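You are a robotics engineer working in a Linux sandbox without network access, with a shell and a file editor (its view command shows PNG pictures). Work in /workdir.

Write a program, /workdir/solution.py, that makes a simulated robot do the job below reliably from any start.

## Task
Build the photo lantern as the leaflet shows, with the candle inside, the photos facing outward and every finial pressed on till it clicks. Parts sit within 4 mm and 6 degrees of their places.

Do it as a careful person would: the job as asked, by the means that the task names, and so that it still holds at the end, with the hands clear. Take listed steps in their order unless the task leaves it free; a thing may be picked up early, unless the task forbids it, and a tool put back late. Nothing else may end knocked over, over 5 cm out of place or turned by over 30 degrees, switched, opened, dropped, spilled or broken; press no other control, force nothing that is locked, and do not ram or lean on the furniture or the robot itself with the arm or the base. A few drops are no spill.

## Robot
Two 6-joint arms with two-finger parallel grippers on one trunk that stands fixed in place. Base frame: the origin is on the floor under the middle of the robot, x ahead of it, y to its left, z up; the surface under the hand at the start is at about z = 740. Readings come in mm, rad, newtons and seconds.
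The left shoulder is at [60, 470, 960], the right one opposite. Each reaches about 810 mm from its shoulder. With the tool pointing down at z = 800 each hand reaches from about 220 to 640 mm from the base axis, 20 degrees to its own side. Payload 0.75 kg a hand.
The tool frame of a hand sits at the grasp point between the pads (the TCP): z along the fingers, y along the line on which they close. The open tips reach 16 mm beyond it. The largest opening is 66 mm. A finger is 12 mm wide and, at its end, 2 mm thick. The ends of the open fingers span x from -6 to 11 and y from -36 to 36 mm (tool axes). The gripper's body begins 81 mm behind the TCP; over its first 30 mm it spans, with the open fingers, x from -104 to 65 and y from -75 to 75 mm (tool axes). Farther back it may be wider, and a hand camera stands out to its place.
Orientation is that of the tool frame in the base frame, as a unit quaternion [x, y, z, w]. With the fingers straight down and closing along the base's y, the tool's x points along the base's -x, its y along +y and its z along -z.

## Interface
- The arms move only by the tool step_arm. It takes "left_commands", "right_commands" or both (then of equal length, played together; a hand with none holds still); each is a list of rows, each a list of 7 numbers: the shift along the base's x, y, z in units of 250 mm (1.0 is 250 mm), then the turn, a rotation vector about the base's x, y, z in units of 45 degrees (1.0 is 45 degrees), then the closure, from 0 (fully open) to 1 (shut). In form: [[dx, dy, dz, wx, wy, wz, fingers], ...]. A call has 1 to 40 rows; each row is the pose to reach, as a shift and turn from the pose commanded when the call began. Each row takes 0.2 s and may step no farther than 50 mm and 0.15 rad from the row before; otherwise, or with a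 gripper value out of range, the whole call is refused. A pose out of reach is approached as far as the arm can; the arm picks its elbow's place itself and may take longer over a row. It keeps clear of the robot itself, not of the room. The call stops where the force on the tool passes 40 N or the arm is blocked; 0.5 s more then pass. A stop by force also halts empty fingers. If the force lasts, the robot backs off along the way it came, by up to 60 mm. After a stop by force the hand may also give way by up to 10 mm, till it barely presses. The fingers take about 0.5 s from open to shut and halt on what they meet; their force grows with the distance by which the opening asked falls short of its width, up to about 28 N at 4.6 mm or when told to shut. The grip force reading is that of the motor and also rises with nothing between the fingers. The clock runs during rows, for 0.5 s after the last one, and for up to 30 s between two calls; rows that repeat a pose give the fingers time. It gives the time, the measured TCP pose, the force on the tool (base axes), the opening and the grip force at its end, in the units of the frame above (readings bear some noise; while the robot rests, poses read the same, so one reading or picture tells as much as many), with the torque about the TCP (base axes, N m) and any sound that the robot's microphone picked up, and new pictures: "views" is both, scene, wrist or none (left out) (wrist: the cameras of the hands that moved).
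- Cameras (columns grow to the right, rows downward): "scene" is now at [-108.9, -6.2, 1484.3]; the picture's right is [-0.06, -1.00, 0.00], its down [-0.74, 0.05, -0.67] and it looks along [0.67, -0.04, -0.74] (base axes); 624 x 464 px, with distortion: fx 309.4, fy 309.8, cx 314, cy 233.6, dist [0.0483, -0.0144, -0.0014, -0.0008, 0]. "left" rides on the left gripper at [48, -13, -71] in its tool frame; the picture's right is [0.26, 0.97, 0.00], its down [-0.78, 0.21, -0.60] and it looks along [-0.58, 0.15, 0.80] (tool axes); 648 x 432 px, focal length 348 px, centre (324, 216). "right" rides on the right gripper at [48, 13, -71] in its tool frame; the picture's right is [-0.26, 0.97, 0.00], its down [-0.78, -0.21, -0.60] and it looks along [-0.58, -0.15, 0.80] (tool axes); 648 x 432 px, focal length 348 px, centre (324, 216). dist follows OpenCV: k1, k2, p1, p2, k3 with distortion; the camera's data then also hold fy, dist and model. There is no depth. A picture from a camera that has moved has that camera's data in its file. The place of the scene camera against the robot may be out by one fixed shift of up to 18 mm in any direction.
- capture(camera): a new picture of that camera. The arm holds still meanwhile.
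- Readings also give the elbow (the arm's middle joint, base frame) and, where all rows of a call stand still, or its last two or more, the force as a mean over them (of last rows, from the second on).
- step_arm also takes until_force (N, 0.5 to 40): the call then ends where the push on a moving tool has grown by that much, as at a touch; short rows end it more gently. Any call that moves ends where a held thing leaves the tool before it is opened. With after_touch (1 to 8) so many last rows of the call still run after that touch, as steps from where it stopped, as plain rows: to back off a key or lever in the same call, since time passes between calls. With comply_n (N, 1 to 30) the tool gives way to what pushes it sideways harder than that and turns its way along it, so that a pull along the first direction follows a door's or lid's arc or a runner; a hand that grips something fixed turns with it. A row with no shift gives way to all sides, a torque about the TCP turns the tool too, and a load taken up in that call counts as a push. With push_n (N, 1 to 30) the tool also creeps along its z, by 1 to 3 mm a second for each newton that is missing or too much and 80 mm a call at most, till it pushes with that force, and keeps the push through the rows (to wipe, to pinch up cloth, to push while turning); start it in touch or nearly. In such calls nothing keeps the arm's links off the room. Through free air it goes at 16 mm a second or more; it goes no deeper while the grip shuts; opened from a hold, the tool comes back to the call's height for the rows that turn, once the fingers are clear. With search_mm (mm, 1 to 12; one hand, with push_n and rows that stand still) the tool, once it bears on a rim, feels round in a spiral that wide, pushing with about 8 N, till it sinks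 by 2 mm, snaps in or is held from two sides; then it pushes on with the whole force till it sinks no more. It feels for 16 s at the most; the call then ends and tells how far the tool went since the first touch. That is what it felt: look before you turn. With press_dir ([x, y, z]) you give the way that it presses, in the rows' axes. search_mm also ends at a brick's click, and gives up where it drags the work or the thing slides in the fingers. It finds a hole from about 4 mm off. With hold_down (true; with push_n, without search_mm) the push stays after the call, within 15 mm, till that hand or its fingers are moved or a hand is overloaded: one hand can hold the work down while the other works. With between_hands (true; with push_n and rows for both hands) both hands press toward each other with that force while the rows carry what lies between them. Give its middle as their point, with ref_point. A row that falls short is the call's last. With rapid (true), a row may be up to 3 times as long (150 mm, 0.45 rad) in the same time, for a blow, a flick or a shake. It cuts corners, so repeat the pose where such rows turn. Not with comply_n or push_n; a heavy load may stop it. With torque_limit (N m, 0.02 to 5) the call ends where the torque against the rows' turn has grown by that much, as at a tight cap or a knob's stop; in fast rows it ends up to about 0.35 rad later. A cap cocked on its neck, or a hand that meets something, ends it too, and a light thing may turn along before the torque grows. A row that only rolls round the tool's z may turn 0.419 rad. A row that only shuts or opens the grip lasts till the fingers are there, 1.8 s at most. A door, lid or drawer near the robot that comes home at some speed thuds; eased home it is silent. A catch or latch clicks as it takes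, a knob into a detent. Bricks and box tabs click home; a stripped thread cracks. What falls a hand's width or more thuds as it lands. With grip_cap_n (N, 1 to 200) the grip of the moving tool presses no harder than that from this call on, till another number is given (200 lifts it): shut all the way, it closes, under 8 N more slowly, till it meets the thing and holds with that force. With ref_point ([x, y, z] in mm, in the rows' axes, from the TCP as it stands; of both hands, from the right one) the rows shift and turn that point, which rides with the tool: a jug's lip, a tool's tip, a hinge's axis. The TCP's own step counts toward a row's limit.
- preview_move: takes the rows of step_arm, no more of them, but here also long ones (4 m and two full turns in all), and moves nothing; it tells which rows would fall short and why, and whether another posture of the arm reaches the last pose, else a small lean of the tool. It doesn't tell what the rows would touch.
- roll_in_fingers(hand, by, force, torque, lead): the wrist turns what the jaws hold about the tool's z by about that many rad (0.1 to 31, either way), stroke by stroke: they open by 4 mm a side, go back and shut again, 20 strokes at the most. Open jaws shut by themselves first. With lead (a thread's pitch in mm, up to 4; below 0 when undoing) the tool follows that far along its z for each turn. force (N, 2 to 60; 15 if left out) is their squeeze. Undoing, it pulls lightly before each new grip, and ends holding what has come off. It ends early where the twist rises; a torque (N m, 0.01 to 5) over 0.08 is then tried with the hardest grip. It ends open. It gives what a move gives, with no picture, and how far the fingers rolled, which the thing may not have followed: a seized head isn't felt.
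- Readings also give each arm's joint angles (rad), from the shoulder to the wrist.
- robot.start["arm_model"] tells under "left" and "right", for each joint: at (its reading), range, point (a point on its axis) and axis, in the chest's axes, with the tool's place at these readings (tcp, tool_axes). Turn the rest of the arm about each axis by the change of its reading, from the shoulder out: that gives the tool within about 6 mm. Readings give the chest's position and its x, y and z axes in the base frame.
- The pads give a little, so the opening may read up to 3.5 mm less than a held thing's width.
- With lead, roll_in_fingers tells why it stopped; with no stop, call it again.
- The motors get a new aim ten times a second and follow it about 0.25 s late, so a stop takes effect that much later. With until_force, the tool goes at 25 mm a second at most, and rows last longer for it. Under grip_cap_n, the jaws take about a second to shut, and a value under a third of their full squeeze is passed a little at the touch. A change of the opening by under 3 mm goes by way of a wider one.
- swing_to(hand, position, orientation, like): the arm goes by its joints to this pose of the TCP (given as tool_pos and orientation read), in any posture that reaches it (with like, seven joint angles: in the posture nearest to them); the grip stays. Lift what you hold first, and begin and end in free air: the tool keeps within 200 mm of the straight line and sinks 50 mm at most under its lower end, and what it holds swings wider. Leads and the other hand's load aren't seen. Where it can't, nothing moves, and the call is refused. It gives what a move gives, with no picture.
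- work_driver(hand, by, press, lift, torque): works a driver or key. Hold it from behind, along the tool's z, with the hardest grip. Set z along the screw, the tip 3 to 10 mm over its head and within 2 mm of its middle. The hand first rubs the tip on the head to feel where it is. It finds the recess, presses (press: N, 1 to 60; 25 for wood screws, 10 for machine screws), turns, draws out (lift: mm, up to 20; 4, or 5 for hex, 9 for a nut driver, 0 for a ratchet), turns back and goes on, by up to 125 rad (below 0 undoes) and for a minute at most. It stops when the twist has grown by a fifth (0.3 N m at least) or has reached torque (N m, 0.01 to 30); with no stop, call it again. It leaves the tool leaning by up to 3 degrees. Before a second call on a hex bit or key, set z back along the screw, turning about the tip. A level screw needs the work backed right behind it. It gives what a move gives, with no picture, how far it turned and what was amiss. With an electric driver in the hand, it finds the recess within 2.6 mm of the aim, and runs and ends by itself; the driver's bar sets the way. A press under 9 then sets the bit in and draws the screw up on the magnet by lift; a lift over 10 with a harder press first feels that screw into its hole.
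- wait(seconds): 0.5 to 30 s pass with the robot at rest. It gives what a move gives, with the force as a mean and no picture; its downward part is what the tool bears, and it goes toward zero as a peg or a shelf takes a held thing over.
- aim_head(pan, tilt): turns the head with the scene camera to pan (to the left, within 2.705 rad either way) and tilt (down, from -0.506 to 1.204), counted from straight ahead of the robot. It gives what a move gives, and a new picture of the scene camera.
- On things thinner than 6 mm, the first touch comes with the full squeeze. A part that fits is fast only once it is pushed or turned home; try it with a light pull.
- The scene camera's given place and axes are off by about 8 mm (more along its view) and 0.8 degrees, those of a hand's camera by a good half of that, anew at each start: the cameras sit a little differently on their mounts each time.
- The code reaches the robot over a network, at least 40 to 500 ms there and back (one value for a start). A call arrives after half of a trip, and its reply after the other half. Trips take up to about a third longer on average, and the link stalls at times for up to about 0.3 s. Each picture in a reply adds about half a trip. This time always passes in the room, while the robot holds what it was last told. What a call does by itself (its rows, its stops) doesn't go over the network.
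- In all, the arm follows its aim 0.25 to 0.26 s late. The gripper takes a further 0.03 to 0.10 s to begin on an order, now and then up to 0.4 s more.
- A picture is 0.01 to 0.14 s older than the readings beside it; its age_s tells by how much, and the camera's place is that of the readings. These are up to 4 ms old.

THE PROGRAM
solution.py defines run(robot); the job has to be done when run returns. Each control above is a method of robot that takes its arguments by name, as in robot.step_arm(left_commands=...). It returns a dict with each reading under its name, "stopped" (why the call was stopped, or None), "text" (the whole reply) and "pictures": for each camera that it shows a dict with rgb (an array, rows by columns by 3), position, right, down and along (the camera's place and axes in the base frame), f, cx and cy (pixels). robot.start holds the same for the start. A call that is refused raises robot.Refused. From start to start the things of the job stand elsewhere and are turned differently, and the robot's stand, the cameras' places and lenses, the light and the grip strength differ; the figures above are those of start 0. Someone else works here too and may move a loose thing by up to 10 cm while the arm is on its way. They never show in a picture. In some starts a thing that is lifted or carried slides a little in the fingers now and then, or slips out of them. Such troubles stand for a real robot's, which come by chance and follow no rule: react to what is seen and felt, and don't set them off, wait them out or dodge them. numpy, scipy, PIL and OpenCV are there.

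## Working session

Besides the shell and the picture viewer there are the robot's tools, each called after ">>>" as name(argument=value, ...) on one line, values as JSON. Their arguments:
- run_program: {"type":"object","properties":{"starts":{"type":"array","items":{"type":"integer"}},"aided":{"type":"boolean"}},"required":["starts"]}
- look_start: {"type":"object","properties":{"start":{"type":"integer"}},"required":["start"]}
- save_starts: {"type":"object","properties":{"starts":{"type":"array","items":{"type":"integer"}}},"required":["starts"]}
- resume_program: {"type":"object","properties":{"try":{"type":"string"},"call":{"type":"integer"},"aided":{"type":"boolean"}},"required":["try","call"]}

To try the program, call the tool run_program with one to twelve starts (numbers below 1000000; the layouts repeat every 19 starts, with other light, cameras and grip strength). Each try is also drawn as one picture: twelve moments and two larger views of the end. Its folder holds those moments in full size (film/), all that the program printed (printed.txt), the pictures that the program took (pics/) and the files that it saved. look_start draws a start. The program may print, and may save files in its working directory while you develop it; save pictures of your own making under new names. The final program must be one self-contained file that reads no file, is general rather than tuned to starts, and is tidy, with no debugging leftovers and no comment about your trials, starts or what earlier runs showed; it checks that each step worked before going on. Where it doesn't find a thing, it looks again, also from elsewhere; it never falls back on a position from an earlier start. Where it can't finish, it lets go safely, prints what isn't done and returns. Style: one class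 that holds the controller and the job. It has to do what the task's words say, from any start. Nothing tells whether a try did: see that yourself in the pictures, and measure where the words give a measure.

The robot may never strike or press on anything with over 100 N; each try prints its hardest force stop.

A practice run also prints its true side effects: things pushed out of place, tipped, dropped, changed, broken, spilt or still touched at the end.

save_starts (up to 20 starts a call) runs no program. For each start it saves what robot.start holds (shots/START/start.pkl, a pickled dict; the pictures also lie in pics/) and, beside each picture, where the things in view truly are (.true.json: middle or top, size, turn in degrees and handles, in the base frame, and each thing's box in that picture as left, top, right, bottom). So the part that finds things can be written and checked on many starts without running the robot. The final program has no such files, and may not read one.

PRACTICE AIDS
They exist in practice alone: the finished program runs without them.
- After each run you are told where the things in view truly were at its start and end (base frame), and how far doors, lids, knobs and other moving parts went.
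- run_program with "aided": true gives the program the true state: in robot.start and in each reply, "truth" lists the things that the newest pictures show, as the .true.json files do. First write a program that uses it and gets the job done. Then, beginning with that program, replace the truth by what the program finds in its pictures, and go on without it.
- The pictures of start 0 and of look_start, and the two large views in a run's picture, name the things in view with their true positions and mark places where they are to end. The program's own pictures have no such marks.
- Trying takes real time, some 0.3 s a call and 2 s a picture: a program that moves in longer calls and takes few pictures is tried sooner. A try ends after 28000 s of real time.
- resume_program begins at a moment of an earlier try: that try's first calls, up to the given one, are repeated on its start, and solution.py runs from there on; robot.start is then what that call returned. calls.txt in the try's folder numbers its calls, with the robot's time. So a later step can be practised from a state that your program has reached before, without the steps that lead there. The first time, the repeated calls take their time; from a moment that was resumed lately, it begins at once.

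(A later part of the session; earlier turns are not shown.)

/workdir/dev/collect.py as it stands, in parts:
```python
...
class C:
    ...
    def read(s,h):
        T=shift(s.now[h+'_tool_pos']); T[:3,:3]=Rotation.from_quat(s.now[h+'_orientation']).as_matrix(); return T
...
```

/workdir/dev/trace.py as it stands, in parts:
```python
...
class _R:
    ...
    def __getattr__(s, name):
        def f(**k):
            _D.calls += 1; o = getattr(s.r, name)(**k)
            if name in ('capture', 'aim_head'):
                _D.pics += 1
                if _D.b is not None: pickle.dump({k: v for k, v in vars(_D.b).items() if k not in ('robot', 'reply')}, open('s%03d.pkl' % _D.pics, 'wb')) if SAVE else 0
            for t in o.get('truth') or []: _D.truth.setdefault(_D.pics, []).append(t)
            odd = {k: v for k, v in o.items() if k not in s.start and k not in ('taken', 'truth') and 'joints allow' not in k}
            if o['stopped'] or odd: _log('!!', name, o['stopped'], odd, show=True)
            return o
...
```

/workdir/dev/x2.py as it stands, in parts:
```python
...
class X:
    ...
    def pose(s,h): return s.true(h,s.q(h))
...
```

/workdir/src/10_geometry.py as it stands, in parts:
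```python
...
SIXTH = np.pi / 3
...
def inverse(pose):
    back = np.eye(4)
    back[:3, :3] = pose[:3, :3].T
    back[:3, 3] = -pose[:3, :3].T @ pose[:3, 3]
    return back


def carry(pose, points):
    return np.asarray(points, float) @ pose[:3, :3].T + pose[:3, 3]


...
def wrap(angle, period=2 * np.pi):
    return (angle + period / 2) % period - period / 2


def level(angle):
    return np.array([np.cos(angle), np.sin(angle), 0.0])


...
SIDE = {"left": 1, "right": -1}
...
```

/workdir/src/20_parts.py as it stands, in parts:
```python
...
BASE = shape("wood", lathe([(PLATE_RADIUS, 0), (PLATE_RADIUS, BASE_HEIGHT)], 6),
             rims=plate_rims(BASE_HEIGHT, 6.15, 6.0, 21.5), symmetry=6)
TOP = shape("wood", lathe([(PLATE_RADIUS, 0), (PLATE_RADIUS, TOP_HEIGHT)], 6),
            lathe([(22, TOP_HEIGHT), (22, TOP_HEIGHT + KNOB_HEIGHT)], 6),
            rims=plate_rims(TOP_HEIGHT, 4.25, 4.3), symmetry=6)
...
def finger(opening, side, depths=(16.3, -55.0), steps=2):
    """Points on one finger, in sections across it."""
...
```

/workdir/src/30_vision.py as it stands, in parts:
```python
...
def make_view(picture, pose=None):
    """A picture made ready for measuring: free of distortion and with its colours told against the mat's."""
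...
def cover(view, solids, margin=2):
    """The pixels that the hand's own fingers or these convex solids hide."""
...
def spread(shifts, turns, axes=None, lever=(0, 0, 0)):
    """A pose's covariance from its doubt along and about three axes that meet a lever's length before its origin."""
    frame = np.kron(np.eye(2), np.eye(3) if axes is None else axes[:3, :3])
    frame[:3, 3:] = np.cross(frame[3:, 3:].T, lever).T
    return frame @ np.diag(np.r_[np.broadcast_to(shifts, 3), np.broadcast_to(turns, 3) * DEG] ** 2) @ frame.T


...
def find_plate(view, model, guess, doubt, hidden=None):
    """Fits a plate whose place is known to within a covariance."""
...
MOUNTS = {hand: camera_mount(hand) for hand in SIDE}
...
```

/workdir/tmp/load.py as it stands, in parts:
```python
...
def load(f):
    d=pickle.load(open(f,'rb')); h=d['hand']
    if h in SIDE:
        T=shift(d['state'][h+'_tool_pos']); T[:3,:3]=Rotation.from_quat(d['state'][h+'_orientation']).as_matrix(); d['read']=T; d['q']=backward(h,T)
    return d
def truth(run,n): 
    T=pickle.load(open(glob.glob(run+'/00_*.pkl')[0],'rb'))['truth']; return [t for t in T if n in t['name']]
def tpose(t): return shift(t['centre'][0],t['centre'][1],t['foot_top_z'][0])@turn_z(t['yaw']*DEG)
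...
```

```bash
cd /workdir && sed -i "s/and 'joints allow' not in k}/and 'joints allow' not in k and 'mean force' not in k}/" dev/trace.py && grep -v "mean force" runs/013_start24/trace.txt | cut -c1-220
```

```text
[1/0] travel left [ 300.  470. 1080.] -> [-1.1  0.7  1.5 -0.2 -0.   0. ] F [ 6.1 -1.5  3.2]
[2/0] travel right [ 300. -470. 1080.] -> [-0.5  0.6  1.3 -0.1 -0.2  0.1] F [ 5.9 -2.2  2.9]
[4/2] survey -> [('base', 'wood', [525.0, 179.0]), ('top', 'wood', [450.0, 562.0]), ('candle', 'white', [705.0, 305.0]), ('leaflet', 'white', [781.0, 69.0]), ('pillar rack', 'rack', [608.0, 444.0]), ('slide rack', 'rack'
[4/2] learn_arm left top 5
[5/2] set_fingers left 66.0 -> 65.8
[6/2] travel left [411.9 545.  871.4] -> [ 0.1 -0.8 -0.1 -0.2 -0.2 -0.3] F [ 1.4 -0.1  4.7]
[7/3]    fit wood share 1.00 n 189 [ -9.6 -21.8   5.   -3.5  -0.6   3.8] at [440.2 540.2 745. ]
[7/3]    cal max res 0.1
[9/3] travel left [444.2 611.6 868. ] -> [ 0.1 -0.6  0.4 -0.1  0.3  0.1] F [-5.9 -3.2  1. ]
[10/4]    fit wood share 1.00 n 238 [ 4.6  2.1  0.5 -0.2 -0.1  0.1] at [441.5 559.4 740.5]
[10/4]    cal max res 0.8
[13/4] travel left [475.2 552.3 871.4] -> [-0.4  1.3 -0.9  0.1 -0.   0.4] F [-8.4 -0.5  0.8]
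[14/5]    fit wood share 1.00 n 220 [ 0.2 -0.7 -0.1 -0.2  0.1 -0.1] at [440.4 557.2 739.9]
[14/5]    cal max res 0.8
[16/5] travel left [387.1 580.4 861.6] -> [ 1.5 -1.7  1.5  0.2 -0.1  0. ] F [ 6.9  1.5 -3.8]
[17/6]    fit wood share 1.00 n 240 [-0.2  0.1 -0.2  0.2  0.1  0. ] at [439.6 557.6 739.8]
[17/6]    cal max res 0.9
[18/6] travel left [445.5 601.3 875.8] -> [-0.2  1.  -0.7 -0.   0.2 -0. ] F [-9.  -1.6  1.1]
[19/7]    fit wood share 1.00 n 249 [ 0.2  0.4  0.1 -0.4 -0.1  0. ] at [440.  558.1 740.1]
[19/7]    cal max res 1.6
[19/7] learn_arm left base 6
[20/7] set_fingers left 66.0 -> 65.8
[22/7] travel left [502.  148.4 896. ] -> [ 0.3 -0.5  0.3 -0.   0.1  0.3] F [-16.   11.4  -1.8]
[23/8]    fit wood share 1.00 n 257 [-4.7  3.9  2.  -0.5  0.1  0.2] at [520.1 182.9 742. ]
[23/8]    cal max res 1.9
[24/8] travel left [526.8 142.4 895.2] -> [ 0.2 -0.9  0.1 -0.2 -0.2 -0.3] F [ 6.3 -4.4 -3. ]
[25/9]    fit wood share 0.99 n 287 [ 0.1  0.3  0.7 -0.3  0.2 -0. ] at [520.4 183.2 740.7]
[25/9]    cal max res 2.0
[28/9] travel left [554.2 207.5 893.9] -> [ 0.9 -1.2 -0.4 -0.3 -0.1 -0.1] F [ 0.6 -0.7 -4.2]
[29/10]    fit wood share 0.97 n 257 [-0.4 -0.   0.4 -0.2 -0.1  0.1] at [520.  183.2 740.4]
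[29/10]    cal max res 2.6
[31/10] travel left [453.7 167.3 879.9] -> [-1.4  0.7  0.2 -0.2 -0.3  0.1] F [ 7.7 -7.9 -2.4]
[32/11]    fit wood share 1.00 n 273 [-0.1 -0.9  0.9 -0.   0.1 -0.1] at [520.1 182.5 740.9]
[32/11]    cal max res 2.6
[33/11] travel left [494.  204.9 894.2] -> [-0.5 -0.1 -0.3  0.1 -0.1 -0.2] F [-6.4  4.   0.2]
[34/12]    fit wood share 1.00 n 256 [ 0.6  0.2  0.6 -0.2  0.2  0.1] at [520.  182.7 740.6]
[34/12]    cal max res 2.6
[35/12] travel left [439.7 223.3 863.4] -> [-0.2  1.6  1.4 -0.3 -0.3 -0. ] F [ 7.1 -4.4 -4.4]
[36/13]    fit wood share 0.99 n 309 [-1.1  0.3  1.2  0.1 -0.1  0.1] at [518.6 183.3 741.2]
[36/13]    cal max res 3.4
[36/13] learn_arm right base 6
[36/13] locate left pillar rack
[37/13] set_fingers left 66.0 -> 65.8
[38/13] travel left [540.2 436.1 939.4] -> [ 0.9  1.2 -1.4  0.1  0.4  0.4] F [-10.7   1.6  -1.2]
[39/14]    fit rack share 0.93 n 148 [-0.5 -0.7  0.3  0.   0.   0.4] at [591.4 441.2 740.3]
[39/14] find . pillar rack 36 -> True
[39/14] bring_base
[39/14] work_spot -> [444. 108. 740.]
[39/14] plan . finial 1 . . . -> ('left', np.float64(4.01), 'tilt 42', array([-1.2,  1.2,  0.8,  0.7,  1.4, -2. ]))
[39/14] plan . finial 3 . . . -> ('right', np.float64(0.68), 'tilt 20', array([ 0.9,  0.7,  1.6, -0.2,  0.5,  0.5]))
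[39/14] slide_base [444. 108. 740.]
[40/14] set_fingers left 22 -> 22.0
[41/14] travel left [520.8 181.  836. ] -> [ 0.9  0.2 -0.5 -0.   0.1 -0.1] F [-12.1   8.    1. ]
[42/15]    fit wood share 0.96 n 155 [ 0.4  0.1 -0.1  0.   0.1 -0.1] at [519.  183.2 739.9]
[42/15] find . base 15 -> True
[43/15] glide left [521.2 181.1 787.9] 20 -> [-0.7 -1.4 -0.3  0.1 -0.1  0.1] F [-0.1  0.6  3.1]
[44/15] glide left [521.2 181.1 773.9] 4 -> [-0.6 -1.  -0.7  0.3 -0.1  0. ] F [1.9 0.2 3. ]
[45/15] glide left [441.9 101.7 773.9] 10 -> [-10.4  -8.3  -4.1   0.3   0.7  -0.9] F [12.1 -5.9 -1.7]
[46/15] glide left [446.2 105.9 776.9] 10 -> [-5.3 -4.1 -0.9  0.   0.4 -0.2] F [-7.7  9.   4. ]
[47/15] glide left [451.5 110.  837.8] 14 -> [ 0.5 -0.1  2.4 -0.3 -0.2  0.1] F [ 0.6 -0.4 -4.4]
[47/15] locate left base
[48/15] set_fingers left 66.0 -> 65.8
[49/15] travel left [407.  132.7 894.2] -> [-0.5  0.2 -0.2 -0.2 -0.2  0.1] F [10.1 -8.6 -1. ]
[50/16]    fit wood share 1.00 n 280 [ 9.4 11.2  0.9 -0.   0.1  2.4] at [453.4 119.2 740.9]
[50/16] find . base 36 -> True
[50/16] slide_base [444. 108. 740.]
[51/16] set_fingers left 22 -> 22.0
[52/16] travel left [455.6 117.2 836.9] -> [-0.3 -0.7 -1.4  0.5  0.5 -0.2] F [-10.7   8.4   1.4]
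[53/17]    fit wood share 0.94 n 152 [0.  0.2 0.2 0.1 0.1 0. ] at [453.4 119.5 740.2]
[53/17] find . base 15 -> True
[54/17] glide left [455.6 117.4 788.2] 20 -> [ 0.7 -0.7  1.1 -0.  -0.2  0.4] F [-2.4  3.2  2.8]
[55/17] glide left [455.6 117.4 774.2] 4 -> [ 1.3 -0.8  0.3 -0.1 -0.3 -0. ] F [-4.3  6.1  4. ]
[56/17] glide left [442.4 101.3 774.2] 10 -> [-8.1 -8.7 -1.1 -0.4 -0.  -0.9] F [-8.4 12.9  4.4]
[57/17] glide left [446.2 105.9 777.2] 10 -> [-3.9 -3.4  0.9 -0.1 -0.  -0.1] F [12.5 -9.6 -5.3]
[58/17] glide left [450.1 109.3 836.3] 14 -> [0.1 1.3 0.7 0.1 0.2 0.4] F [ 2.4 -1.2 -5.3]
[58/17] locate left base
[59/17] set_fingers left 66.0 -> 65.8
[60/17] travel left [407.  132.7 894.2] -> [ 0.2  0.5 -0.3 -0.2 -0.1  0.4] F [10.1 -8.1 -1.5]
[61/18]    fit wood share 0.99 n 276 [ 7.6  8.8  1.  -0.   0.   0.1] at [451.6 116.8 741. ]
[61/18] find . base 36 -> True
[61/18] slide_base [444. 108. 740.]
[62/18] set_fingers left 22 -> 22.1
[63/18] travel left [453.8 114.7 837. ] -> [ 0.   0.  -1.1  0.3  0.2 -0.3] F [-9.5  7.4  1.7]
[64/19]    fit wood share 0.95 n 154 [-0.1  0.2  0.3  0.   0.1  0.2] at [451.5 117.  740.3]
[64/19] find . base 15 -> True
[65/19] glide left [453.7 114.9 788.3] 20 -> [-0.2 -0.5 -1.4 -0.1  0.   0.1] F [ 0.8 -0.7  3.1]
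[66/19] glide left [453.7 114.9 774.3] 4 -> [ 0.1 -0.6  0.5 -0.2 -0.1  0.1] F [-2.3  3.4  5.1]
[67/19] glide left [442.3 101.3 774.3] 10 -> [-7.3 -8.3 -0.  -0.3  0.1 -0.8] F [-4.8 10.4  3.3]
[68/19] glide left [446.2 105.9 777.3] 10 -> [-2.8 -3.6  2.2 -0.2  0.1 -0.4] F [ 9.9 -7.8 -5.5]
[69/19] glide left [449.  109.6 835.2] 14 -> [ 0.8  0.2  2.9 -0.2 -0.2  0.2] F [ 1.4  0.1 -5.2]
[69/19] locate left base
[70/19] set_fingers left 66.0 -> 65.9
[71/19] travel left [407.  132.7 894.2] -> [-0.1  0.7  0.4 -0.1 -0.2  0. ] F [ 9.7 -8.2 -1.9]
[72/20]    fit wood share 1.00 n 273 [ 6.8  8.1  0.9 -0.1  0.1 -0.1] at [450.8 116.1 740.9]
[72/20] find . base 36 -> True
[72/20] learn_arm left base 4
[73/20] set_fingers left 66.0 -> 65.9
[74/20] travel left [426.1 176.  886.3] -> [-0.5 -1.2 -0.4 -0.1 -0.2 -0.2] F [ 8.3 -7.2 -1.8]
[75/21]    fit wood share 0.96 n 258 [-0.3  0.1  1.3 -0.2  0.1 -0.2] at [450.5 116.2 741.3]
[75/21]    cal max res 5.3
[76/21] travel left [473.5 133.  899.3] -> [ 0.8  0.5 -0.5  0.3  0.2  0.2] F [-14.1  13.   -1.4]
[77/22]    fit wood share 1.00 n 256 [ 0.3 -0.   0.2 -0.1  0.3  0.1] at [450.7 116.3 740.2]
[77/22]    cal max res 5.3
[79/22] travel left [376.4  92.  878.3] -> [0.3 0.5 0.7 0.  0.  0.4] F [ 6.9 -8.1 -2.6]
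[80/23]    fit wood share 0.99 n 281 [-1.  -0.5  0.7  0.2  0.3 -0.1] at [449.4 115.4 740.7]
[80/23]    cal max res 4.9
[82/23] travel left [409.1 153.6 890.5] -> [-1.6  0.  -0.3  0.2  0.3 -0. ] F [ 3.9 -4.4 -4. ]
[83/24]    fit wood share 0.97 n 277 [ 0.8  0.4  0.6 -0.   0.2  0.3] at [451.2 117.  740.6]
[83/24]    cal max res 4.4
[83/24] learn_arm right base 7
[84/24] travel left [ 300.  470. 1080.] -> [-0.2  0.  -0.1  0.2  0.1  0.2] F [ 5.6 -1.8  3.5]
[85/24] set_fingers right 66.0 -> 66.1
[86/24] travel right [406.8  64.9 876.5] -> [ 0.1 -1.  -0.1 -0.  -0.   0.3] F [-10.2 -16.8  -0.7]
[87/25]    fit wood share 0.71 n 164 [ -8.9 -23.9  -7.7  -2.1   1.8  -1.8] at [442.1  93.3 732.3]
[87/25]    cal max res 4.4
[88/25] travel right [429.5  47.8 872.8] -> [-0.2 -0.2  0.3 -0.  -0.1 -0. ] F [ 8.9 13.4 -3.5]
[89/26]    fit wood share 0.64 n 133 [ 4.  -2.1 -0.8  0.  -0.2 -0.1] at [451.4 109.4 739.2]
[89/26]    fit wood share 0.64 n 134 [ 4.  -2.1 -0.8  0.  -0.2 -0.1] at [451.4 109.5 739.2]
[89/26]    fit wood share 0.52 n 113 [ 3.7 -0.7 -1.5 -0.2 -0.5 -0.3] at [451.1 110.9 738.5]
[89/26]    fit wood share 0.66 n 136 [ 4.1 -2.5 -0.7  0.1 -0.1 -0.1] at [451.5 109.1 739.3]
[89/26]    fit wood share 0.48 n 108 [ 3.7  0.6 -2.1 -0.5 -0.6 -0.4] at [451.1 112.1 737.9]
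[91/26] travel right [388.7  89.9 880.2] -> [-0.5  0.4 -1.1 -0.1  0.1  0. ] F [ -7.  -13.5   0.5]
[92/27]    fit wood share 0.73 n 180 [1.8 3.5 1.9 0.  0.1 0.1] at [449.1 115.1 741.9]
[92/27]    cal max res 4.4
[93/27] travel right [393.8  58.5 865.4] -> [ 0.5  0.7  0.6  0.1 -0.1  0.1] F [ 5.   7.9 -4.2]
[94/28]    fit wood share 0.70 n 167 [ 0.5  0.2 -0.1 -0.1 -0.1  0. ] at [449.7 112.9 739.9]
[94/28]    cal max res 4.4
[95/28] travel right [440.1  45.3 916.1] -> [ 0.2 -0.6 -0.1 -0.1  0.1 -0.1] F [-10.8 -15.6  -2.2]
[96/29]    fit wood share 0.68 n 163 [ 0.3  0.6 -0.3  0.1 -0.3 -0.1] at [448.5 113.1 739.7]
[96/29]    fit wood share 0.69 n 166 [ 0.3  0.7 -0.3  0.1 -0.3 -0.1] at [448.5 113.1 739.7]
[96/29]    fit wood share 0.69 n 166 [ 0.3  0.7 -0.3  0.1 -0.3 -0.1] at [448.5 113.1 739.7]
[96/29]    fit wood share 0.68 n 164 [ 0.3  0.7 -0.3  0.1 -0.3 -0.1] at [448.5 113.1 739.7]
[96/29]    fit wood share 0.42 n 103 [ 0.2  5.1 -3.6 -1.  -0.   0.3] at [448.3 117.5 736.4]
[96/29]    cal max res 4.4
[97/29] travel right [423.3  59.8 876.1] -> [ 0.4  0.7 -0.7  0.1 -0.   0.1] F [ 4.8  5.2 -3. ]
[98/30]    fit wood share 0.71 n 161 [-1.2  0.  -0.3 -0.   0.  -0.1] at [446.9 112.4 739.7]
[98/30]    cal max res 4.4
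[99/30] travel right [383.2  79.3 866.1] -> [-0.7  0.3 -0.9 -0.3 -0.1  0.1] F [ 7.8 13.  -1.9]
[100/31]    fit wood share 0.69 n 152 [-0.3  0.1 -0.2 -0.1 -0.2 -0.1] at [448.  112.2 739.8]
[100/31]    fit wood share 0.69 n 153 [-0.3  0.1 -0.2 -0.1 -0.2 -0.1] at [448.  112.2 739.8]
[100/31]    fit wood share 0.31 n 73 [15.  10.4 -9.9 -1.1  2.9 -1.7] at [463.3 122.5 730.1]
[100/31]    fit wood share 0.72 n 158 [-0.1  0.1 -0.3  0.  -0.1  0.3] at [448.2 112.1 739.7]
[100/31]    cal max res 4.4
[100/31] set_pillar
[100/31] plan . pillar 2 . [489.5  40.9 746. ] . 45 -> ('left', np.float64(0.72), 'tilt 10', array([ 0. ,  0.7,  1.2,  0.1,  1.1, -1.4]))
[100/31] pick pillar 2 . 35
[101/31] travel right [ 300. -470. 1080.] -> [ 0.  -0.6  0.6  0.  -0.1 -0.3] F [4.7 0.3 0.9]
[102/31] set_fingers left 27 -> 27.1
[103/31] travel left [589.8 508.9 876.4] -> [ 1.   0.2 -0.1  0.3  0.  -0.1] F [ 2.9 -0.9  3.1]
[104/32]    fit brown share 0.73 n 98 [-0.6 -0.8  0.3 -0.1  0.4  0. ] at [588.8 500.4 746.3]
[104/32] find . pillar 2 10 -> True
[105/32] glide left [589.9 502.3 836.6] 14 -> [ 0.6 -0.3 -0.6  0.1 -0.1 -0.1] F [1.  0.8 4. ]
[105/32] align left [589.9 502.3 836.6] 1.8 0.020943951023931952 2 -> [ 0.6 -0.3 -0.6  0.1 -0.1 -0.1] F [1.  0.8 4. ]
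[107/32] set_fingers left 0 -> 10.4
[108/32] glide left [589.2 502.5 872. ] 10 -> [ 0.3 -0.8  2.   0.  -0.  -0.2] F [ 1.2  1.2 -5.9]
[110/32] travel left [490.8  39.6 874.2] -> [ 1.   1.4 -1.1 -0.   0.2  0.3] F [ 1.6 -2.   3. ]
[111/33]    fit brown share 0.76 n 114 [ 0.6 -1.  -1.2 -0.7 -0.9 -0.1] at [489.4  38.6 783.5]
[111/33] see_held left . -> True
[111/33]    fit wood share 0.99 n 78 [0.4 0.3 0.2 0.  0.  0. ] at [449.  112.2 740.2]
[111/33] find . base 6 -> True
[112/33] glide left [492.1  39.7 863.5] 14 -> [-2.5 -1.3 -2.2  0.3  0.1 -0.7] F [-5.1  4.7  0.8]
[113/33] align left [492.1  39.7 863.5] 3 0.008726646259971648 -> [-1.2 -1.2 -0.3  0.1  0.3 -0.2] F [ 1.2 -1.4  3.7]
[114/34]    fit brown share 0.74 n 116 [-0.5  0.3 -0.1  0.2  0.3 -0.1] at [491.   42.9 771.8]
[114/34] see_held left . -> True
[114/34]    fit wood share 0.96 n 77 [-0.   0.1  0.2 -0.1  0.  -0.1] at [448.9 112.3 740.2]
[114/34] find . base 6 -> True
[115/34] peck left [17.2 -0.4 90.4] [489.9  41.2 766.7] -> [-0.5  0.7  0.8] F [-8.7  7.7  1.4]
[116/34] peck left [17.2 -0.4 90.4] [489.9  41.2 763.7] 8 -> [ 4.6 -3.3  0.4] F [-11.2   9.9   6.1]
[117/34] peck left [17.2 -0.4 90.4] [489.9  41.2 763.7] 8 -> [-1.  1. -5.] F [-2.7  1.2  2.5]
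[117/34] feel_for left [17.2 -0.4 90.4] [489.9  41.2 763.7] . . 8 5 -> True
[118/34] glide left [492.5  40.  834.1] 4 -> [ 0.7 -0.6 -3.7  0.2 -0.3 -0.3] F [-4.4  3.3  6.9]
[118/34] push_home left [489.8  41.2 746.2] 4 -> -0.26462784134980666
[118/34] let_go left [ 41. -71.   6.] 70
[120/34] set_fingers left 24 -> 23.8
[121/34] glide left [491.1  41.1 908.2] 14 -> [ 1.3 -1.2  3.3 -0.1 -0.4 -0.2] F [-14.1  13.6  -2.8]
[121/34] set_pillar
[121/34] plan . pillar 3 . [530.9 112.2 746. ] . 45 -> ('left', np.float64(0.43), 'tilt 10', array([-0.1,  0.7,  1.3,  0.1,  1.1, -1.2]))
[121/34] pick pillar 3 . 35
[122/34] set_fingers left 27 -> 26.4
[124/34] travel left [591.6 464.8 876.4] -> [-0.2 -1.4 -1.3  0.5  0.1 -0.2] F [ 1.6 -0.1  2.9]
[125/35]    fit brown share 0.62 n 81 [ 0.3  1.3  0.3 -0.1  0.5 -0. ] at [589.1 456.6 746.3]
[125/35] find . pillar 3 10 -> True
[126/35] glide left [590.6 458.3 836.6] 14 -> [ 0.3  0.6 -0.3  0.2 -0.1 -0.2] F [1.7 0.9 4.3]
[126/35] align left [590.6 458.3 836.6] 1.8 0.020943951023931952 2 -> [ 0.3  0.6 -0.3  0.2 -0.1 -0.2] F [1.7 0.9 4.3]
[128/35] set_fingers left 0 -> 10.3
[129/35] glide left [589.8 457.7 871.8] 10 -> [ 0.3  0.3  1.4  0.2 -0.2  0.1] F [ 0.2  0.  -4.8]
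[131/35] travel left [531.5 111.9 874. ] -> [ 2.3  3.   0.2 -0.  -0.3  0.2] F [-2.   1.9  2. ]
[132/36]    fit brown share 0.86 n 133 [-1.8 -0.5 -1.3 -0.2  0.6 -0.1] at [526.6 108.7 782.2]
[132/36] see_held left . -> True
[132/36]    fit wood share 0.98 n 52 [-0.4  0.2 -0.1 -0.  -0.  -0. ] at [448.5 112.5 739.9]
[132/36] find . base 6 -> False
[132/36]    fit wood share 0.98 n 52 [-0.4  0.3 -0.1 -0.   0.  -0.1] at [448.5 112.5 739.9]
[132/36] find . base 30 -> False
[132/36] Traceback (most recent call last):
  File "solution.py", line 1405, in g
    r = f(self, *a, **k)
  File "solution.py", line 1298, in set_pillar
    self.sink_in(arm, self.base, seat, HOLE_DEPTH, (0.8, 0.5), (1.0, 1.0), 0.5 * DEG)
    ~~~~~~~~~~~~^^^^^^^^^^^^^^^^^^^^^^^^^^^^^^^^^^^^^^^^^^^^^^^^^^^^^^^^^^^^^^^^^^^^^
  File "solution.py", line 1270, in sink_in
    raise RuntimeError(f"the {plate.name} is not where it was")
RuntimeError: the base is not where it was

[132/36] end real 356 s, clock 322.6
```

```bash
cd /workdir && cat dev/mont.py; python3 dev/mont.py 2 1 runs/013_start24/v025.jpg runs/013_start24/v030.jpg runs/013_start24/v033.jpg runs/013_start24/v036.jpg runs/013_start24/v032.jpg runs/013_start24/v035.jpg
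```

```text
import sys,pickle,cv2,numpy as np
def mont(fs,out='/workdir/tmp/a.png',cols=3,sc=1.0,rot=True):
    ims=[]
    for f in fs:
        im=pickle.load(open(f,'rb'))['rgb'][:,:,::-1] if f.endswith('pkl') else cv2.imread(f)
        if rot and im.shape[0]==432: im=cv2.rotate(im,cv2.ROTATE_180)
        im=cv2.resize(im,(int(648*sc),int(432*sc)),interpolation=cv2.INTER_AREA if sc<1 else cv2.INTER_CUBIC)
        cv2.putText(im,f.split('/')[-1][:-4],(5,18),0,.6,(0,255,255),2); ims.append(im)
    while len(ims)%cols: ims.append(np.zeros_like(ims[0]))
    cv2.imwrite(out,np.vstack([np.hstack(ims[i:i+cols]) for i in range(0,len(ims),cols)]))
if __name__=='__main__': mont(sys.argv[3:],cols=int(sys.argv[1]),sc=float(sys.argv[2]))
```

View /workdir/tmp/a.png

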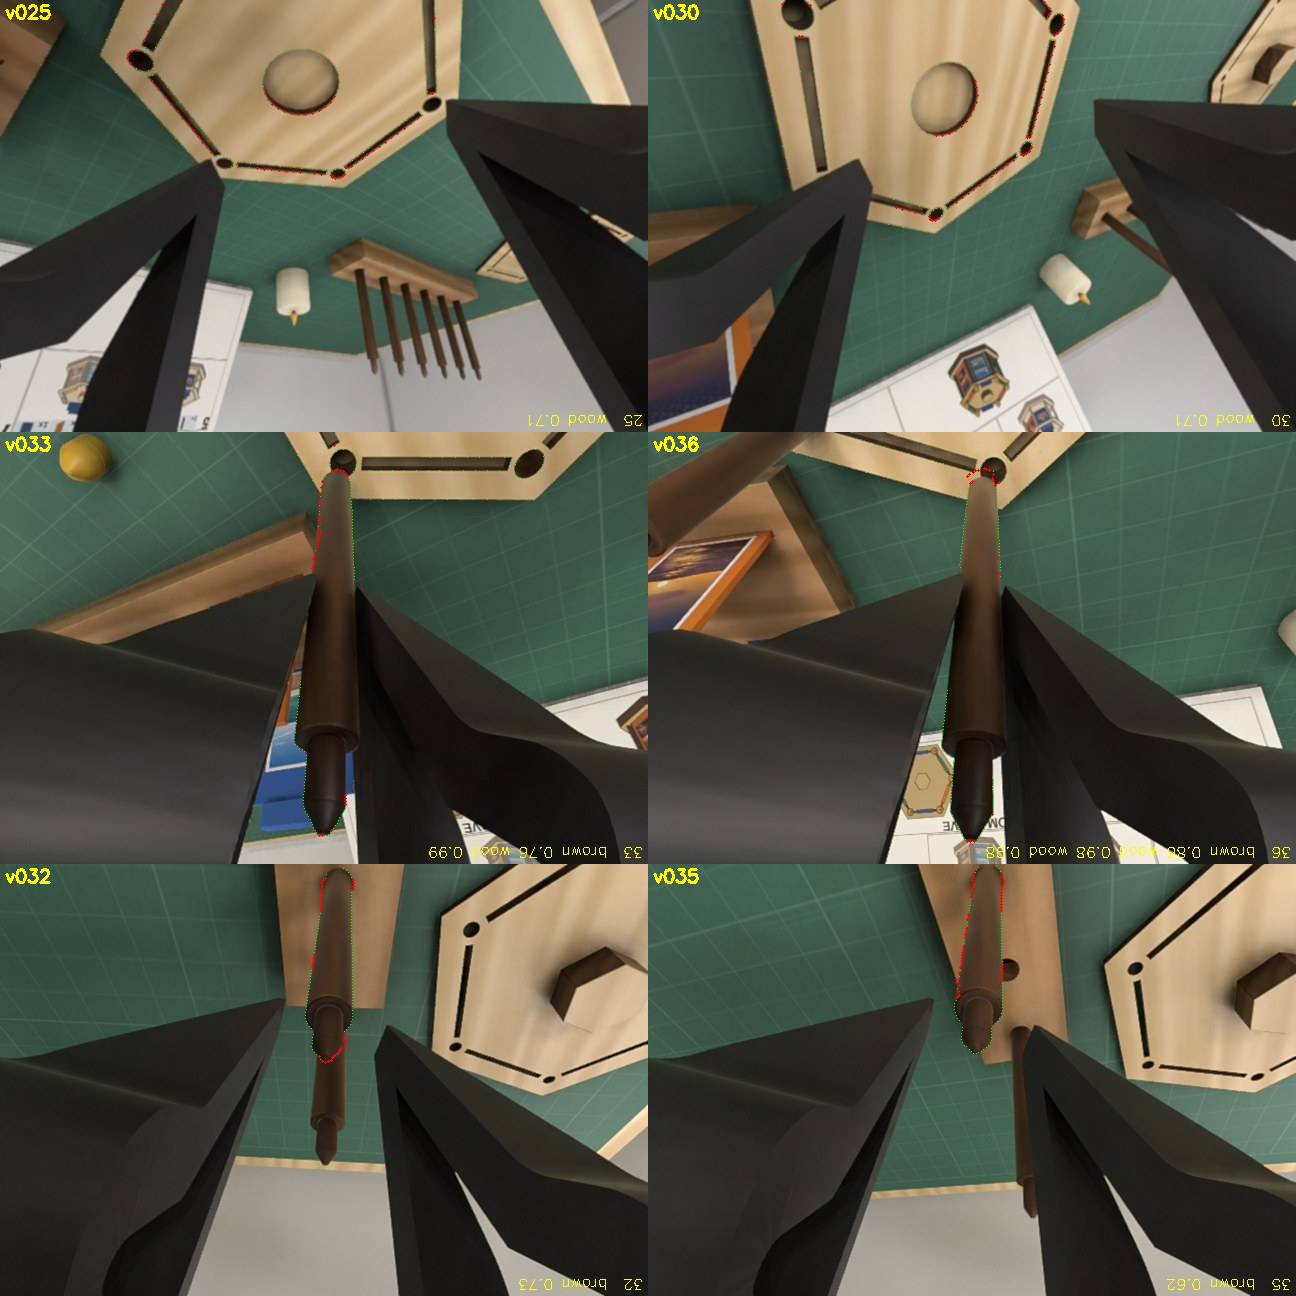

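```bash
cd /workdir && sed -i 's/if rot and im.shape\[0\]==432:/if rot and im.shape[0]==432 and not f.endswith("jpg"):/' dev/mont.py && ls runs/013_start24/ | head -60; ls runs/013_start24/pics | head -100 | tail -50; cat tmp/load.py
```

```text
calls.txt
film
film.png
pics
printed.txt
solution.py
trace.txt
truth.pkl
v002.jpg
v003.jpg
v004.jpg
v005.jpg
v006.jpg
v007.jpg
v008.jpg
v009.jpg
v010.jpg
v011.jpg
v012.jpg
v013.jpg
v014.jpg
v015.jpg
v016.jpg
v017.jpg
v018.jpg
v019.jpg
v020.jpg
v021.jpg
v022.jpg
v023.jpg
v024.jpg
v025.jpg
v026.jpg
v027.jpg
v028.jpg
v029.jpg
v030.jpg
v031.jpg
v032.jpg
v033.jpg
v034.jpg
v035.jpg
v036.jpg
048_left.json
048_left.png
050_left.json
050_left.png
054_left.json
054_left.png
058_left.json
058_left.png
068_left.json
068_left.png
072_left.json
072_left.png
081_left.json
081_left.png
085_left.json
085_left.png
094_left.json
094_left.png
098_left.json
098_left.png
101_left.json
101_left.png
105_left.json
105_left.png
108_left.json
108_left.png
113_right.json
113_right.png
116_right.json
116_right.png
119_right.json
119_right.png
122_right.json
122_right.png
124_right.json
124_right.png
127_right.json
127_right.png
129_right.json
129_right.png
134_left.json
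134_left.png
142_left.json
142_left.png
145_left.json
145_left.png
158_left.json
158_left.png
165_left.json
165_left.png
import pickle,glob,sys,time
for f in sorted(glob.glob('/workdir/src/[123]*.py')): exec(open(f).read())
np.set_printoptions(linewidth=220,suppress=True,precision=2)
def load(f):
    d=pickle.load(open(f,'rb')); h=d['hand']
    if h in SIDE:
        T=shift(d['state'][h+'_tool_pos']); T[:3,:3]=Rotation.from_quat(d['state'][h+'_orientation']).as_matrix(); d['read']=T; d['q']=backward(h,T)
    return d
def truth(run,n): 
    T=pickle.load(open(glob.glob(run+'/00_*.pkl')[0],'rb'))['truth']; return [t for t in T if n in t['name']]
def tpose(t): return shift(t['centre'][0],t['centre'][1],t['foot_top_z'][0])@turn_z(t['yaw']*DEG)
def draw(view,fits=(),lines=(),sc=1):
    im=np.clip(view.rgb[...,::-1],0,255).astype(np.uint8).copy()
    if sc!=1: im=cv2.resize(im,None,fx=sc,fy=sc,interpolation=cv2.INTER_CUBIC)
    for model,pose in lines:
        p,n=outline(view,model,pose)
        for u in (project(view,carry(pose,p))+.5)*sc-.5: cv2.circle(im,(int(round(u[0])),int(round(u[1]))),0 if sc<2 else 1,(255,255,0),-1)
    for r in fits:
        if hasattr(r,'pixels'):
            for u,a in zip((r.pixels+.5)*sc-.5,r.agree): cv2.circle(im,(int(round(u[0])),int(round(u[1]))),1,(0,255,0) if a else (0,0,255),-1)
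    return im if view.rgb.shape[0]!=432 else im[::-1,::-1].copy()
def sheet(ims,cols=3,sc=1.,out='/workdir/tmp/a.png'):
    ims=[cv2.resize(i,None,fx=sc,fy=sc,interpolation=cv2.INTER_AREA) if sc!=1 else i for i in ims]
    H=max(i.shape[0] for i in ims);W=max(i.shape[1] for i in ims); ims=[cv2.copyMakeBorder(i,0,H-i.shape[0],0,W-i.shape[1],0) for i in ims]
    while len(ims)%cols: ims.append(ims[0]*0)
    cv2.imwrite(out,np.vstack([np.hstack(ims[i:i+cols]) for i in range(0,len(ims),cols)]))
RUNS=sorted(glob.glob('/workdir/runs/012_*'))
def cview(f):
    import os
    d=load(f); h=d['hand']; e=pickle.load(open('/workdir/tmp/anch.pkl','rb'))[os.path.dirname(f)][h]
    v=make_view(d,true_tool(h,d['q'],e)@true_mount(h,e)); v.hand=h; v.tool=true_tool(h,d['q'],e); v.d=d; return v
def crop(v,im,p,w,sc):
    u=(project(v,p)+.5)*sc; 
    if v.rgb.shape[0]==432: u=np.array([648,432])*sc-u
    im=cv2.copyMakeBorder(im,w,w,w,w,0); x,y=np.clip(u.astype(int),0,[im.shape[1]-2*w,im.shape[0]-2*w]); return im[y:y+2*w,x:x+2*w]
```

```bash
cd /workdir && python3 -c "
import cv2,numpy as np
a=cv2.imread('runs/013_start24/pics/113_right.png')[::-1,::-1]
b=cv2.imread('runs/013_start24/v025.jpg')
c=lambda i:cv2.resize(i[240:400,180:540],None,fx=3.5,fy=3.5,interpolation=cv2.INTER_CUBIC)
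cv2.imwrite('tmp/a.png',np.vstack([c(a),c(b)]))"; cat runs/013_start24/pics/113_right.json; cat runs/013_start24/pics/108_left.json; head -12 runs/013_start24/calls.txt | cut -c1-200
```

```text
{"position": [358.7, 16.6, 929.3], "right": [-0.6669, 0.7406, 0.0808], "down": [0.4805, 0.3446, 0.8065], "along": [0.5695, 0.5767, -0.5857], "f": 348.0, "cx": 324.0, "cy": 216.0, "age_s": 0.02}{"position": [352.4, 160.6, 961.3], "right": [-0.1692, 0.9185, -0.3573], "down": [0.759, 0.3528, 0.5473], "along": [0.6287, -0.1786, -0.7569], "f": 348.0, "cx": 324.0, "cy": 216.0, "age_s": 0.014}1 3.2 s step_arm
2 6.2 s step_arm
3 7.4 s aim_head
4 7.5 s capture
5 12.3 s step_arm
6 15.8 s step_arm
7 15.8 s capture
8 18.2 s step_arm
9 24.4 s step_arm
10 24.5 s capture
11 27.1 s step_arm
12 33.2 s step_arm
```

View /workdir/tmp/a.png

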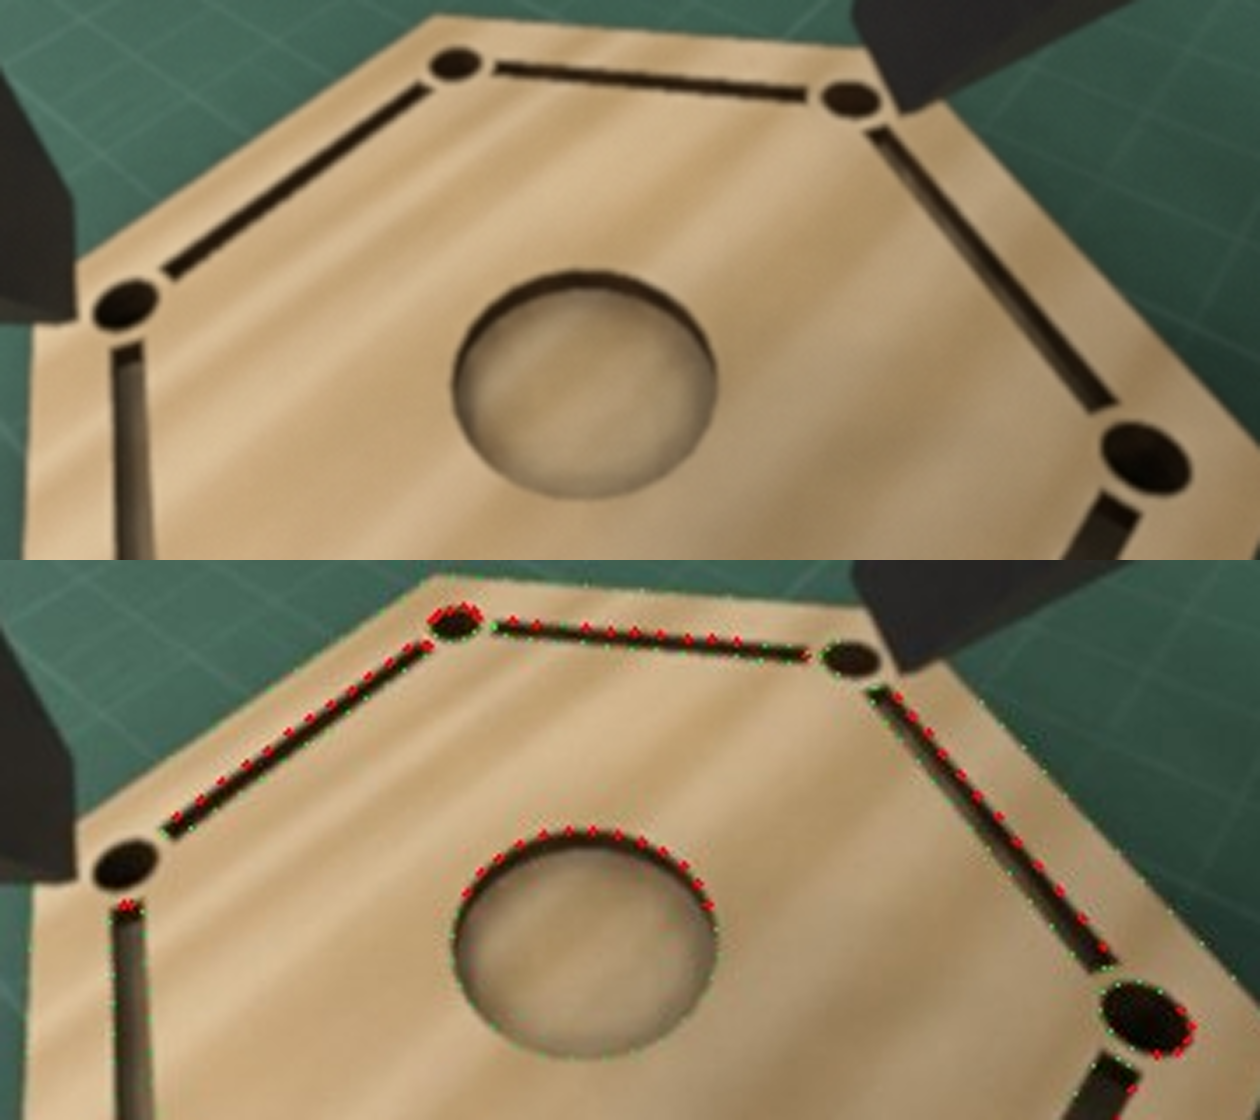

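```bash
cd /workdir && cat > tmp/bias.py <<'E'
exec(open('/workdir/tmp/load.py').read())
import json,re,os
def pic(f):
    d=json.load(open(f[:-4]+'.json')); d['rgb']=cv2.imread(f)[...,::-1]; return d
for run in sorted(glob.glob('runs/013_*')):
    fs=sorted(f for f in glob.glob(run+'/pics/*.png') if not os.path.basename(f).startswith('000') and not f.endswith('true.png'))
    tr=pickle.load(open(run+'/truth.pkl','rb'))
    for hand in SIDE:
      n=0
      for k,f in enumerate(fs):
        if hand not in f or k<8: continue
        b=[t for t in tr.get(k+1,[]) if 'base' in t['name']]
        if not b: continue
        v=make_view(pic(f)); T=v.pose@inverse(MOUNTS[hand]); v.hidden=cover(v,[carry(T,finger(66,s)) for s in (1,-1)],15)
        r=find_plate(v,BASE,tpose(b[0]),spread([28,28,20],[6,6,9]))
        if r.count<130: continue
        m=r.misses[np.abs(r.misses)<2]
        print(run[-7:],hand,k+1,'share %.2f'%r.share,'mean %.2f sd %.2f'%(m.mean(),m.std()),np.histogram(m,np.arange(-1.75,1.8,.25))[0]); n+=1
        if n>=2: break
E
python3 tmp/bias.py
```

```text
start19 left 9 share 1.00 mean 0.31 sd 0.27 [ 0  0  0  0  0  0 27 87 55 62 13  0  0  0]
start19 left 10 share 1.00 mean 0.30 sd 0.28 [ 0  0  0  0  0  3 32 91 45 62 15  0  0  0]
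start19 right 14 share 0.71 mean 0.54 sd 0.53 [ 0  0  0  0  0  7 41 44 37 21 19 36 29  3]
start19 right 15 share 0.66 mean 0.57 sd 0.57 [ 0  0  0  0  0 11 46 44 33 23 18 46 40  3]
start20 left 9 share 0.91 mean 0.41 sd 0.42 [ 0  0  0  0  0  3 45 64 35 25 51 19  2  0]
start20 left 10 share 0.92 mean 0.39 sd 0.41 [ 0  0  0  0  0  2 39 75 32 22 48 17  2  0]
start20 right 14 share 0.98 mean 0.17 sd 0.15 [  0   0   0   0   0   0  25 178  86   3   0   0   0   0]
start20 right 15 share 0.99 mean 0.17 sd 0.15 [  0   0   0   0   0   0  33 160  82   5   0   0   0   0]
start22 left 9 share 0.97 mean 0.37 sd 0.36 [ 0  0  0  0  0  3 37 84 42 44 47  7  0  0]
start22 left 10 share 0.99 mean 0.34 sd 0.31 [ 0  0  0  0  0  0 41 70 45 52 27  2  0  0]
start22 right 14 share 1.00 mean 0.29 sd 0.24 [ 0  0  0  0  0  2 26 89 75 49  4  0  0  0]
start22 right 15 share 1.00 mean 0.29 sd 0.26 [ 0  0  0  0  0  0 24 92 54 46 11  0  0  0]
start24 left 9 share 0.98 mean 0.37 sd 0.34 [ 0  0  0  0  0  1 35 79 40 41 48  3  0  0]
start24 left 10 share 0.97 mean 0.34 sd 0.35 [ 0  0  0  0  0  0 44 75 38 34 38  8  0  0]
start24 right 25 share 0.72 mean 0.51 sd 0.55 [ 0  0  0  0  0  5 51 44 27 15 24 38 24  2]
start24 right 26 share 0.64 mean 0.55 sd 0.61 [ 0  0  0  0  1 12 35 44 29  6 13 29 35  7]
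start27 left 9 share 0.99 mean 0.31 sd 0.23 [ 0  0  0  0  0  0 26 84 93 50  8  0  0  0]
start27 left 10 share 0.97 mean 0.30 sd 0.33 [ 0  0  0  0  0  8 29 97 50 49 23  0  1  1]
start27 right 14 share 0.99 mean 0.15 sd 0.16 [  0   0   0   0   0   1  47 154  82   3   0   0   0   0]
start27 right 15 share 0.96 mean 0.16 sd 0.19 [  0   0   0   0   0   3  38 153  84   0   0   0   2   0]
start28 left 9 share 1.00 mean 0.31 sd 0.26 [ 0  0  0  0  0  0 28 95 67 52 15  0  1  0]
start28 left 10 share 0.99 mean 0.31 sd 0.29 [ 0  0  0  0  0  1 30 92 40 50 19  1  0  0]
start28 right 14 share 0.99 mean 0.18 sd 0.16 [  0   0   0   0   0   0  25 124  71   2   0   0   0   0]
start28 right 15 share 0.98 mean 0.18 sd 0.16 [  0   0   0   0   0   2  31 144  89   2   0   0   0   0]
start31 left 9 share 0.76 mean 0.50 sd 0.50 [ 0  0  0  0  0  6 43 67 35 24 36 45 19  1]
start31 left 10 share 0.75 mean 0.48 sd 0.51 [ 0  1  0  0  0  3 57 61 40 21 32 62 10  0]
start31 right 14 share 0.98 mean 0.37 sd 0.36 [ 0  0  0  0  0  1 45 76 25 46 49  4  0  0]
start31 right 15 share 0.95 mean 0.40 sd 0.39 [ 0  0  0  0  0  2 39 68 37 32 57 12  0  0]
```

```bash
cd /workdir && cat > tmp/bias.py <<'E'
exec(open('/workdir/tmp/load.py').read())
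import json,re,os
def pic(f):
    d=json.load(open(f[:-4]+'.json')); d['rgb']=cv2.imread(f)[...,::-1]; return d
def kinds(p):
    r=np.hypot(p[:,0],p[:,1]); a=np.arctan2(p[:,1],p[:,0]); 
    hole=np.min([np.linalg.norm(p[:,:2]-level(k*SIXTH)[:2]*82,axis=1) for k in range(6)],0)<6.3
    ap=r*np.cos(wrap(a-SIXTH/2,SIXTH)); al=np.abs(r*np.sin(wrap(a-SIXTH/2,SIXTH)))
    return np.where(r<25,3,np.where(hole,1,np.where(ap>85,0,np.where(al>32,4,2))))
for G in (1,2.2):
  print('gamma',G)
  for run in sorted(glob.glob('runs/013_*')):
    fs=sorted(f for f in glob.glob(run+'/pics/*.png') if not os.path.basename(f).startswith('000') and not f.endswith('true.png'))
    tr=pickle.load(open(run+'/truth.pkl','rb'))
    for hand,name,M in (('left','top',TOP),('left','base',BASE),('right','base',BASE)):
      n=0; ms=[];ks=[]
      for k,f in enumerate(fs):
        if hand not in f or (k<7)!=(name=='top'): continue
        b=[t for t in tr.get(k+1,[]) if name in t['name']]
        if not b: continue
        v=make_view(pic(f)); T=v.pose@inverse(MOUNTS[hand]); v.hidden=cover(v,[carry(T,finger(66,s)) for s in (1,-1)],15)
        v.rgb=(v.rgb/255)**G*255
        r=find_plate(v,M,tpose(b[0]),spread([28,28,20],[6,6,9]))
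        if r.count<130: continue
        ok=np.abs(r.misses)<2; ms+=list(r.misses[ok]); ks+=list(kinds(r.points)[ok]); n+=1
        if n>=3: break
      if n:
        ms=np.array(ms);ks=np.array(ks)
        print(run[-7:],hand,name,'mean %.2f sd %.2f'%(ms.mean(),ms.std()),'rim,hole,slot,recess,slotend',np.array([np.mean(ms[ks==j]) if (ks==j).any() else 0 for j in range(5)]))
E
python3 tmp/bias.py
```

```text
gamma 1
start19 left top mean 0.25 sd 0.24 rim,hole,slot,recess,slotend [0.01 0.28 0.32 0.   0.46]
start19 left base mean 0.31 sd 0.27 rim,hole,slot,recess,slotend [0.01 0.46 0.33 0.44 0.45]
start19 right base mean 0.55 sd 0.55 rim,hole,slot,recess,slotend [-0.11  0.89  0.64  0.7   0.81]
start20 left top mean 0.33 sd 0.35 rim,hole,slot,recess,slotend [-0.05  0.39  0.46  0.    0.68]
start20 left base mean 0.40 sd 0.41 rim,hole,slot,recess,slotend [-0.02  0.61  0.45  0.56  0.64]
start20 right base mean 0.17 sd 0.15 rim,hole,slot,recess,slotend [0.07 0.23 0.18 0.27 0.17]
start22 left top mean 0.26 sd 0.30 rim,hole,slot,recess,slotend [-0.03  0.29  0.36  0.    0.49]
start22 left base mean 0.35 sd 0.33 rim,hole,slot,recess,slotend [0.01 0.52 0.38 0.51 0.53]
start22 right base mean 0.29 sd 0.25 rim,hole,slot,recess,slotend [0.07 0.43 0.3  0.42 0.41]
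start24 left top mean 0.29 sd 0.28 rim,hole,slot,recess,slotend [-0.    0.35  0.39  0.    0.57]
start24 left base mean 0.35 sd 0.34 rim,hole,slot,recess,slotend [0.   0.56 0.36 0.51 0.54]
start24 right base mean 0.52 sd 0.57 rim,hole,slot,recess,slotend [-0.09  0.83  0.63  0.7   0.81]
start27 left top mean 0.24 sd 0.21 rim,hole,slot,recess,slotend [0.04 0.24 0.3  0.   0.46]
start27 left base mean 0.30 sd 0.28 rim,hole,slot,recess,slotend [0.07 0.47 0.29 0.44 0.4 ]
start27 right base mean 0.15 sd 0.17 rim,hole,slot,recess,slotend [0.08 0.19 0.14 0.24 0.15]
start28 left top mean 0.24 sd 0.20 rim,hole,slot,recess,slotend [0.05 0.26 0.29 0.   0.42]
start28 left base mean 0.31 sd 0.28 rim,hole,slot,recess,slotend [0.03 0.46 0.33 0.45 0.43]
start28 right base mean 0.18 sd 0.17 rim,hole,slot,recess,slotend [0.07 0.23 0.19 0.28 0.18]
start31 left top mean 0.45 sd 0.53 rim,hole,slot,recess,slotend [-0.16  0.64  0.61  0.    0.82]
start31 left base mean 0.51 sd 0.53 rim,hole,slot,recess,slotend [-0.07  0.81  0.56  0.65  0.79]
start31 right base mean 0.37 sd 0.36 rim,hole,slot,recess,slotend [-0.04  0.56  0.42  0.53  0.58]
gamma 2.2
start19 left top mean 0.02 sd 0.13 rim,hole,slot,recess,slotend [ 0.03 -0.03  0.03  0.    0.12]
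start19 left base mean 0.13 sd 0.13 rim,hole,slot,recess,slotend [0.05 0.18 0.1  0.25 0.12]
start19 right base mean 0.19 sd 0.13 rim,hole,slot,recess,slotend [0.07 0.29 0.17 0.29 0.17]
start20 left top mean 0.03 sd 0.12 rim,hole,slot,recess,slotend [ 0.05 -0.04  0.05  0.    0.13]
start20 left base mean 0.14 sd 0.12 rim,hole,slot,recess,slotend [0.07 0.21 0.12 0.27 0.1 ]
start20 right base mean 0.09 sd 0.15 rim,hole,slot,recess,slotend [0.03 0.13 0.09 0.21 0.03]
start22 left top mean 0.04 sd 0.12 rim,hole,slot,recess,slotend [ 0.04 -0.04  0.05  0.    0.1 ]
start22 left base mean 0.16 sd 0.14 rim,hole,slot,recess,slotend [0.07 0.21 0.14 0.3  0.13]
start22 right base mean 0.13 sd 0.13 rim,hole,slot,recess,slotend [0.07 0.17 0.12 0.25 0.11]
start24 left top mean 0.03 sd 0.12 rim,hole,slot,recess,slotend [ 0.05 -0.05  0.04  0.    0.1 ]
start24 left base mean 0.14 sd 0.13 rim,hole,slot,recess,slotend [0.06 0.19 0.12 0.28 0.09]
start24 right base mean 0.18 sd 0.13 rim,hole,slot,recess,slotend [0.07 0.27 0.17 0.3  0.2 ]
start27 left top mean 0.03 sd 0.13 rim,hole,slot,recess,slotend [ 0.05 -0.04  0.04  0.    0.11]
start27 left base mean 0.13 sd 0.16 rim,hole,slot,recess,slotend [0.07 0.17 0.11 0.27 0.09]
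start27 right base mean 0.10 sd 0.17 rim,hole,slot,recess,slotend [0.07 0.12 0.08 0.2  0.08]
start28 left top mean 0.02 sd 0.13 rim,hole,slot,recess,slotend [ 0.04 -0.03  0.03  0.    0.1 ]
start28 left base mean 0.14 sd 0.15 rim,hole,slot,recess,slotend [0.07 0.18 0.11 0.29 0.11]
start28 right base mean 0.10 sd 0.15 rim,hole,slot,recess,slotend [0.03 0.11 0.1  0.23 0.08]
start31 left top mean 0.07 sd 0.10 rim,hole,slot,recess,slotend [0.03 0.04 0.09 0.   0.17]
start31 left base mean 0.17 sd 0.12 rim,hole,slot,recess,slotend [0.07 0.28 0.15 0.27 0.17]
start31 right base mean 0.14 sd 0.12 rim,hole,slot,recess,slotend [0.07 0.19 0.13 0.28 0.14]
```

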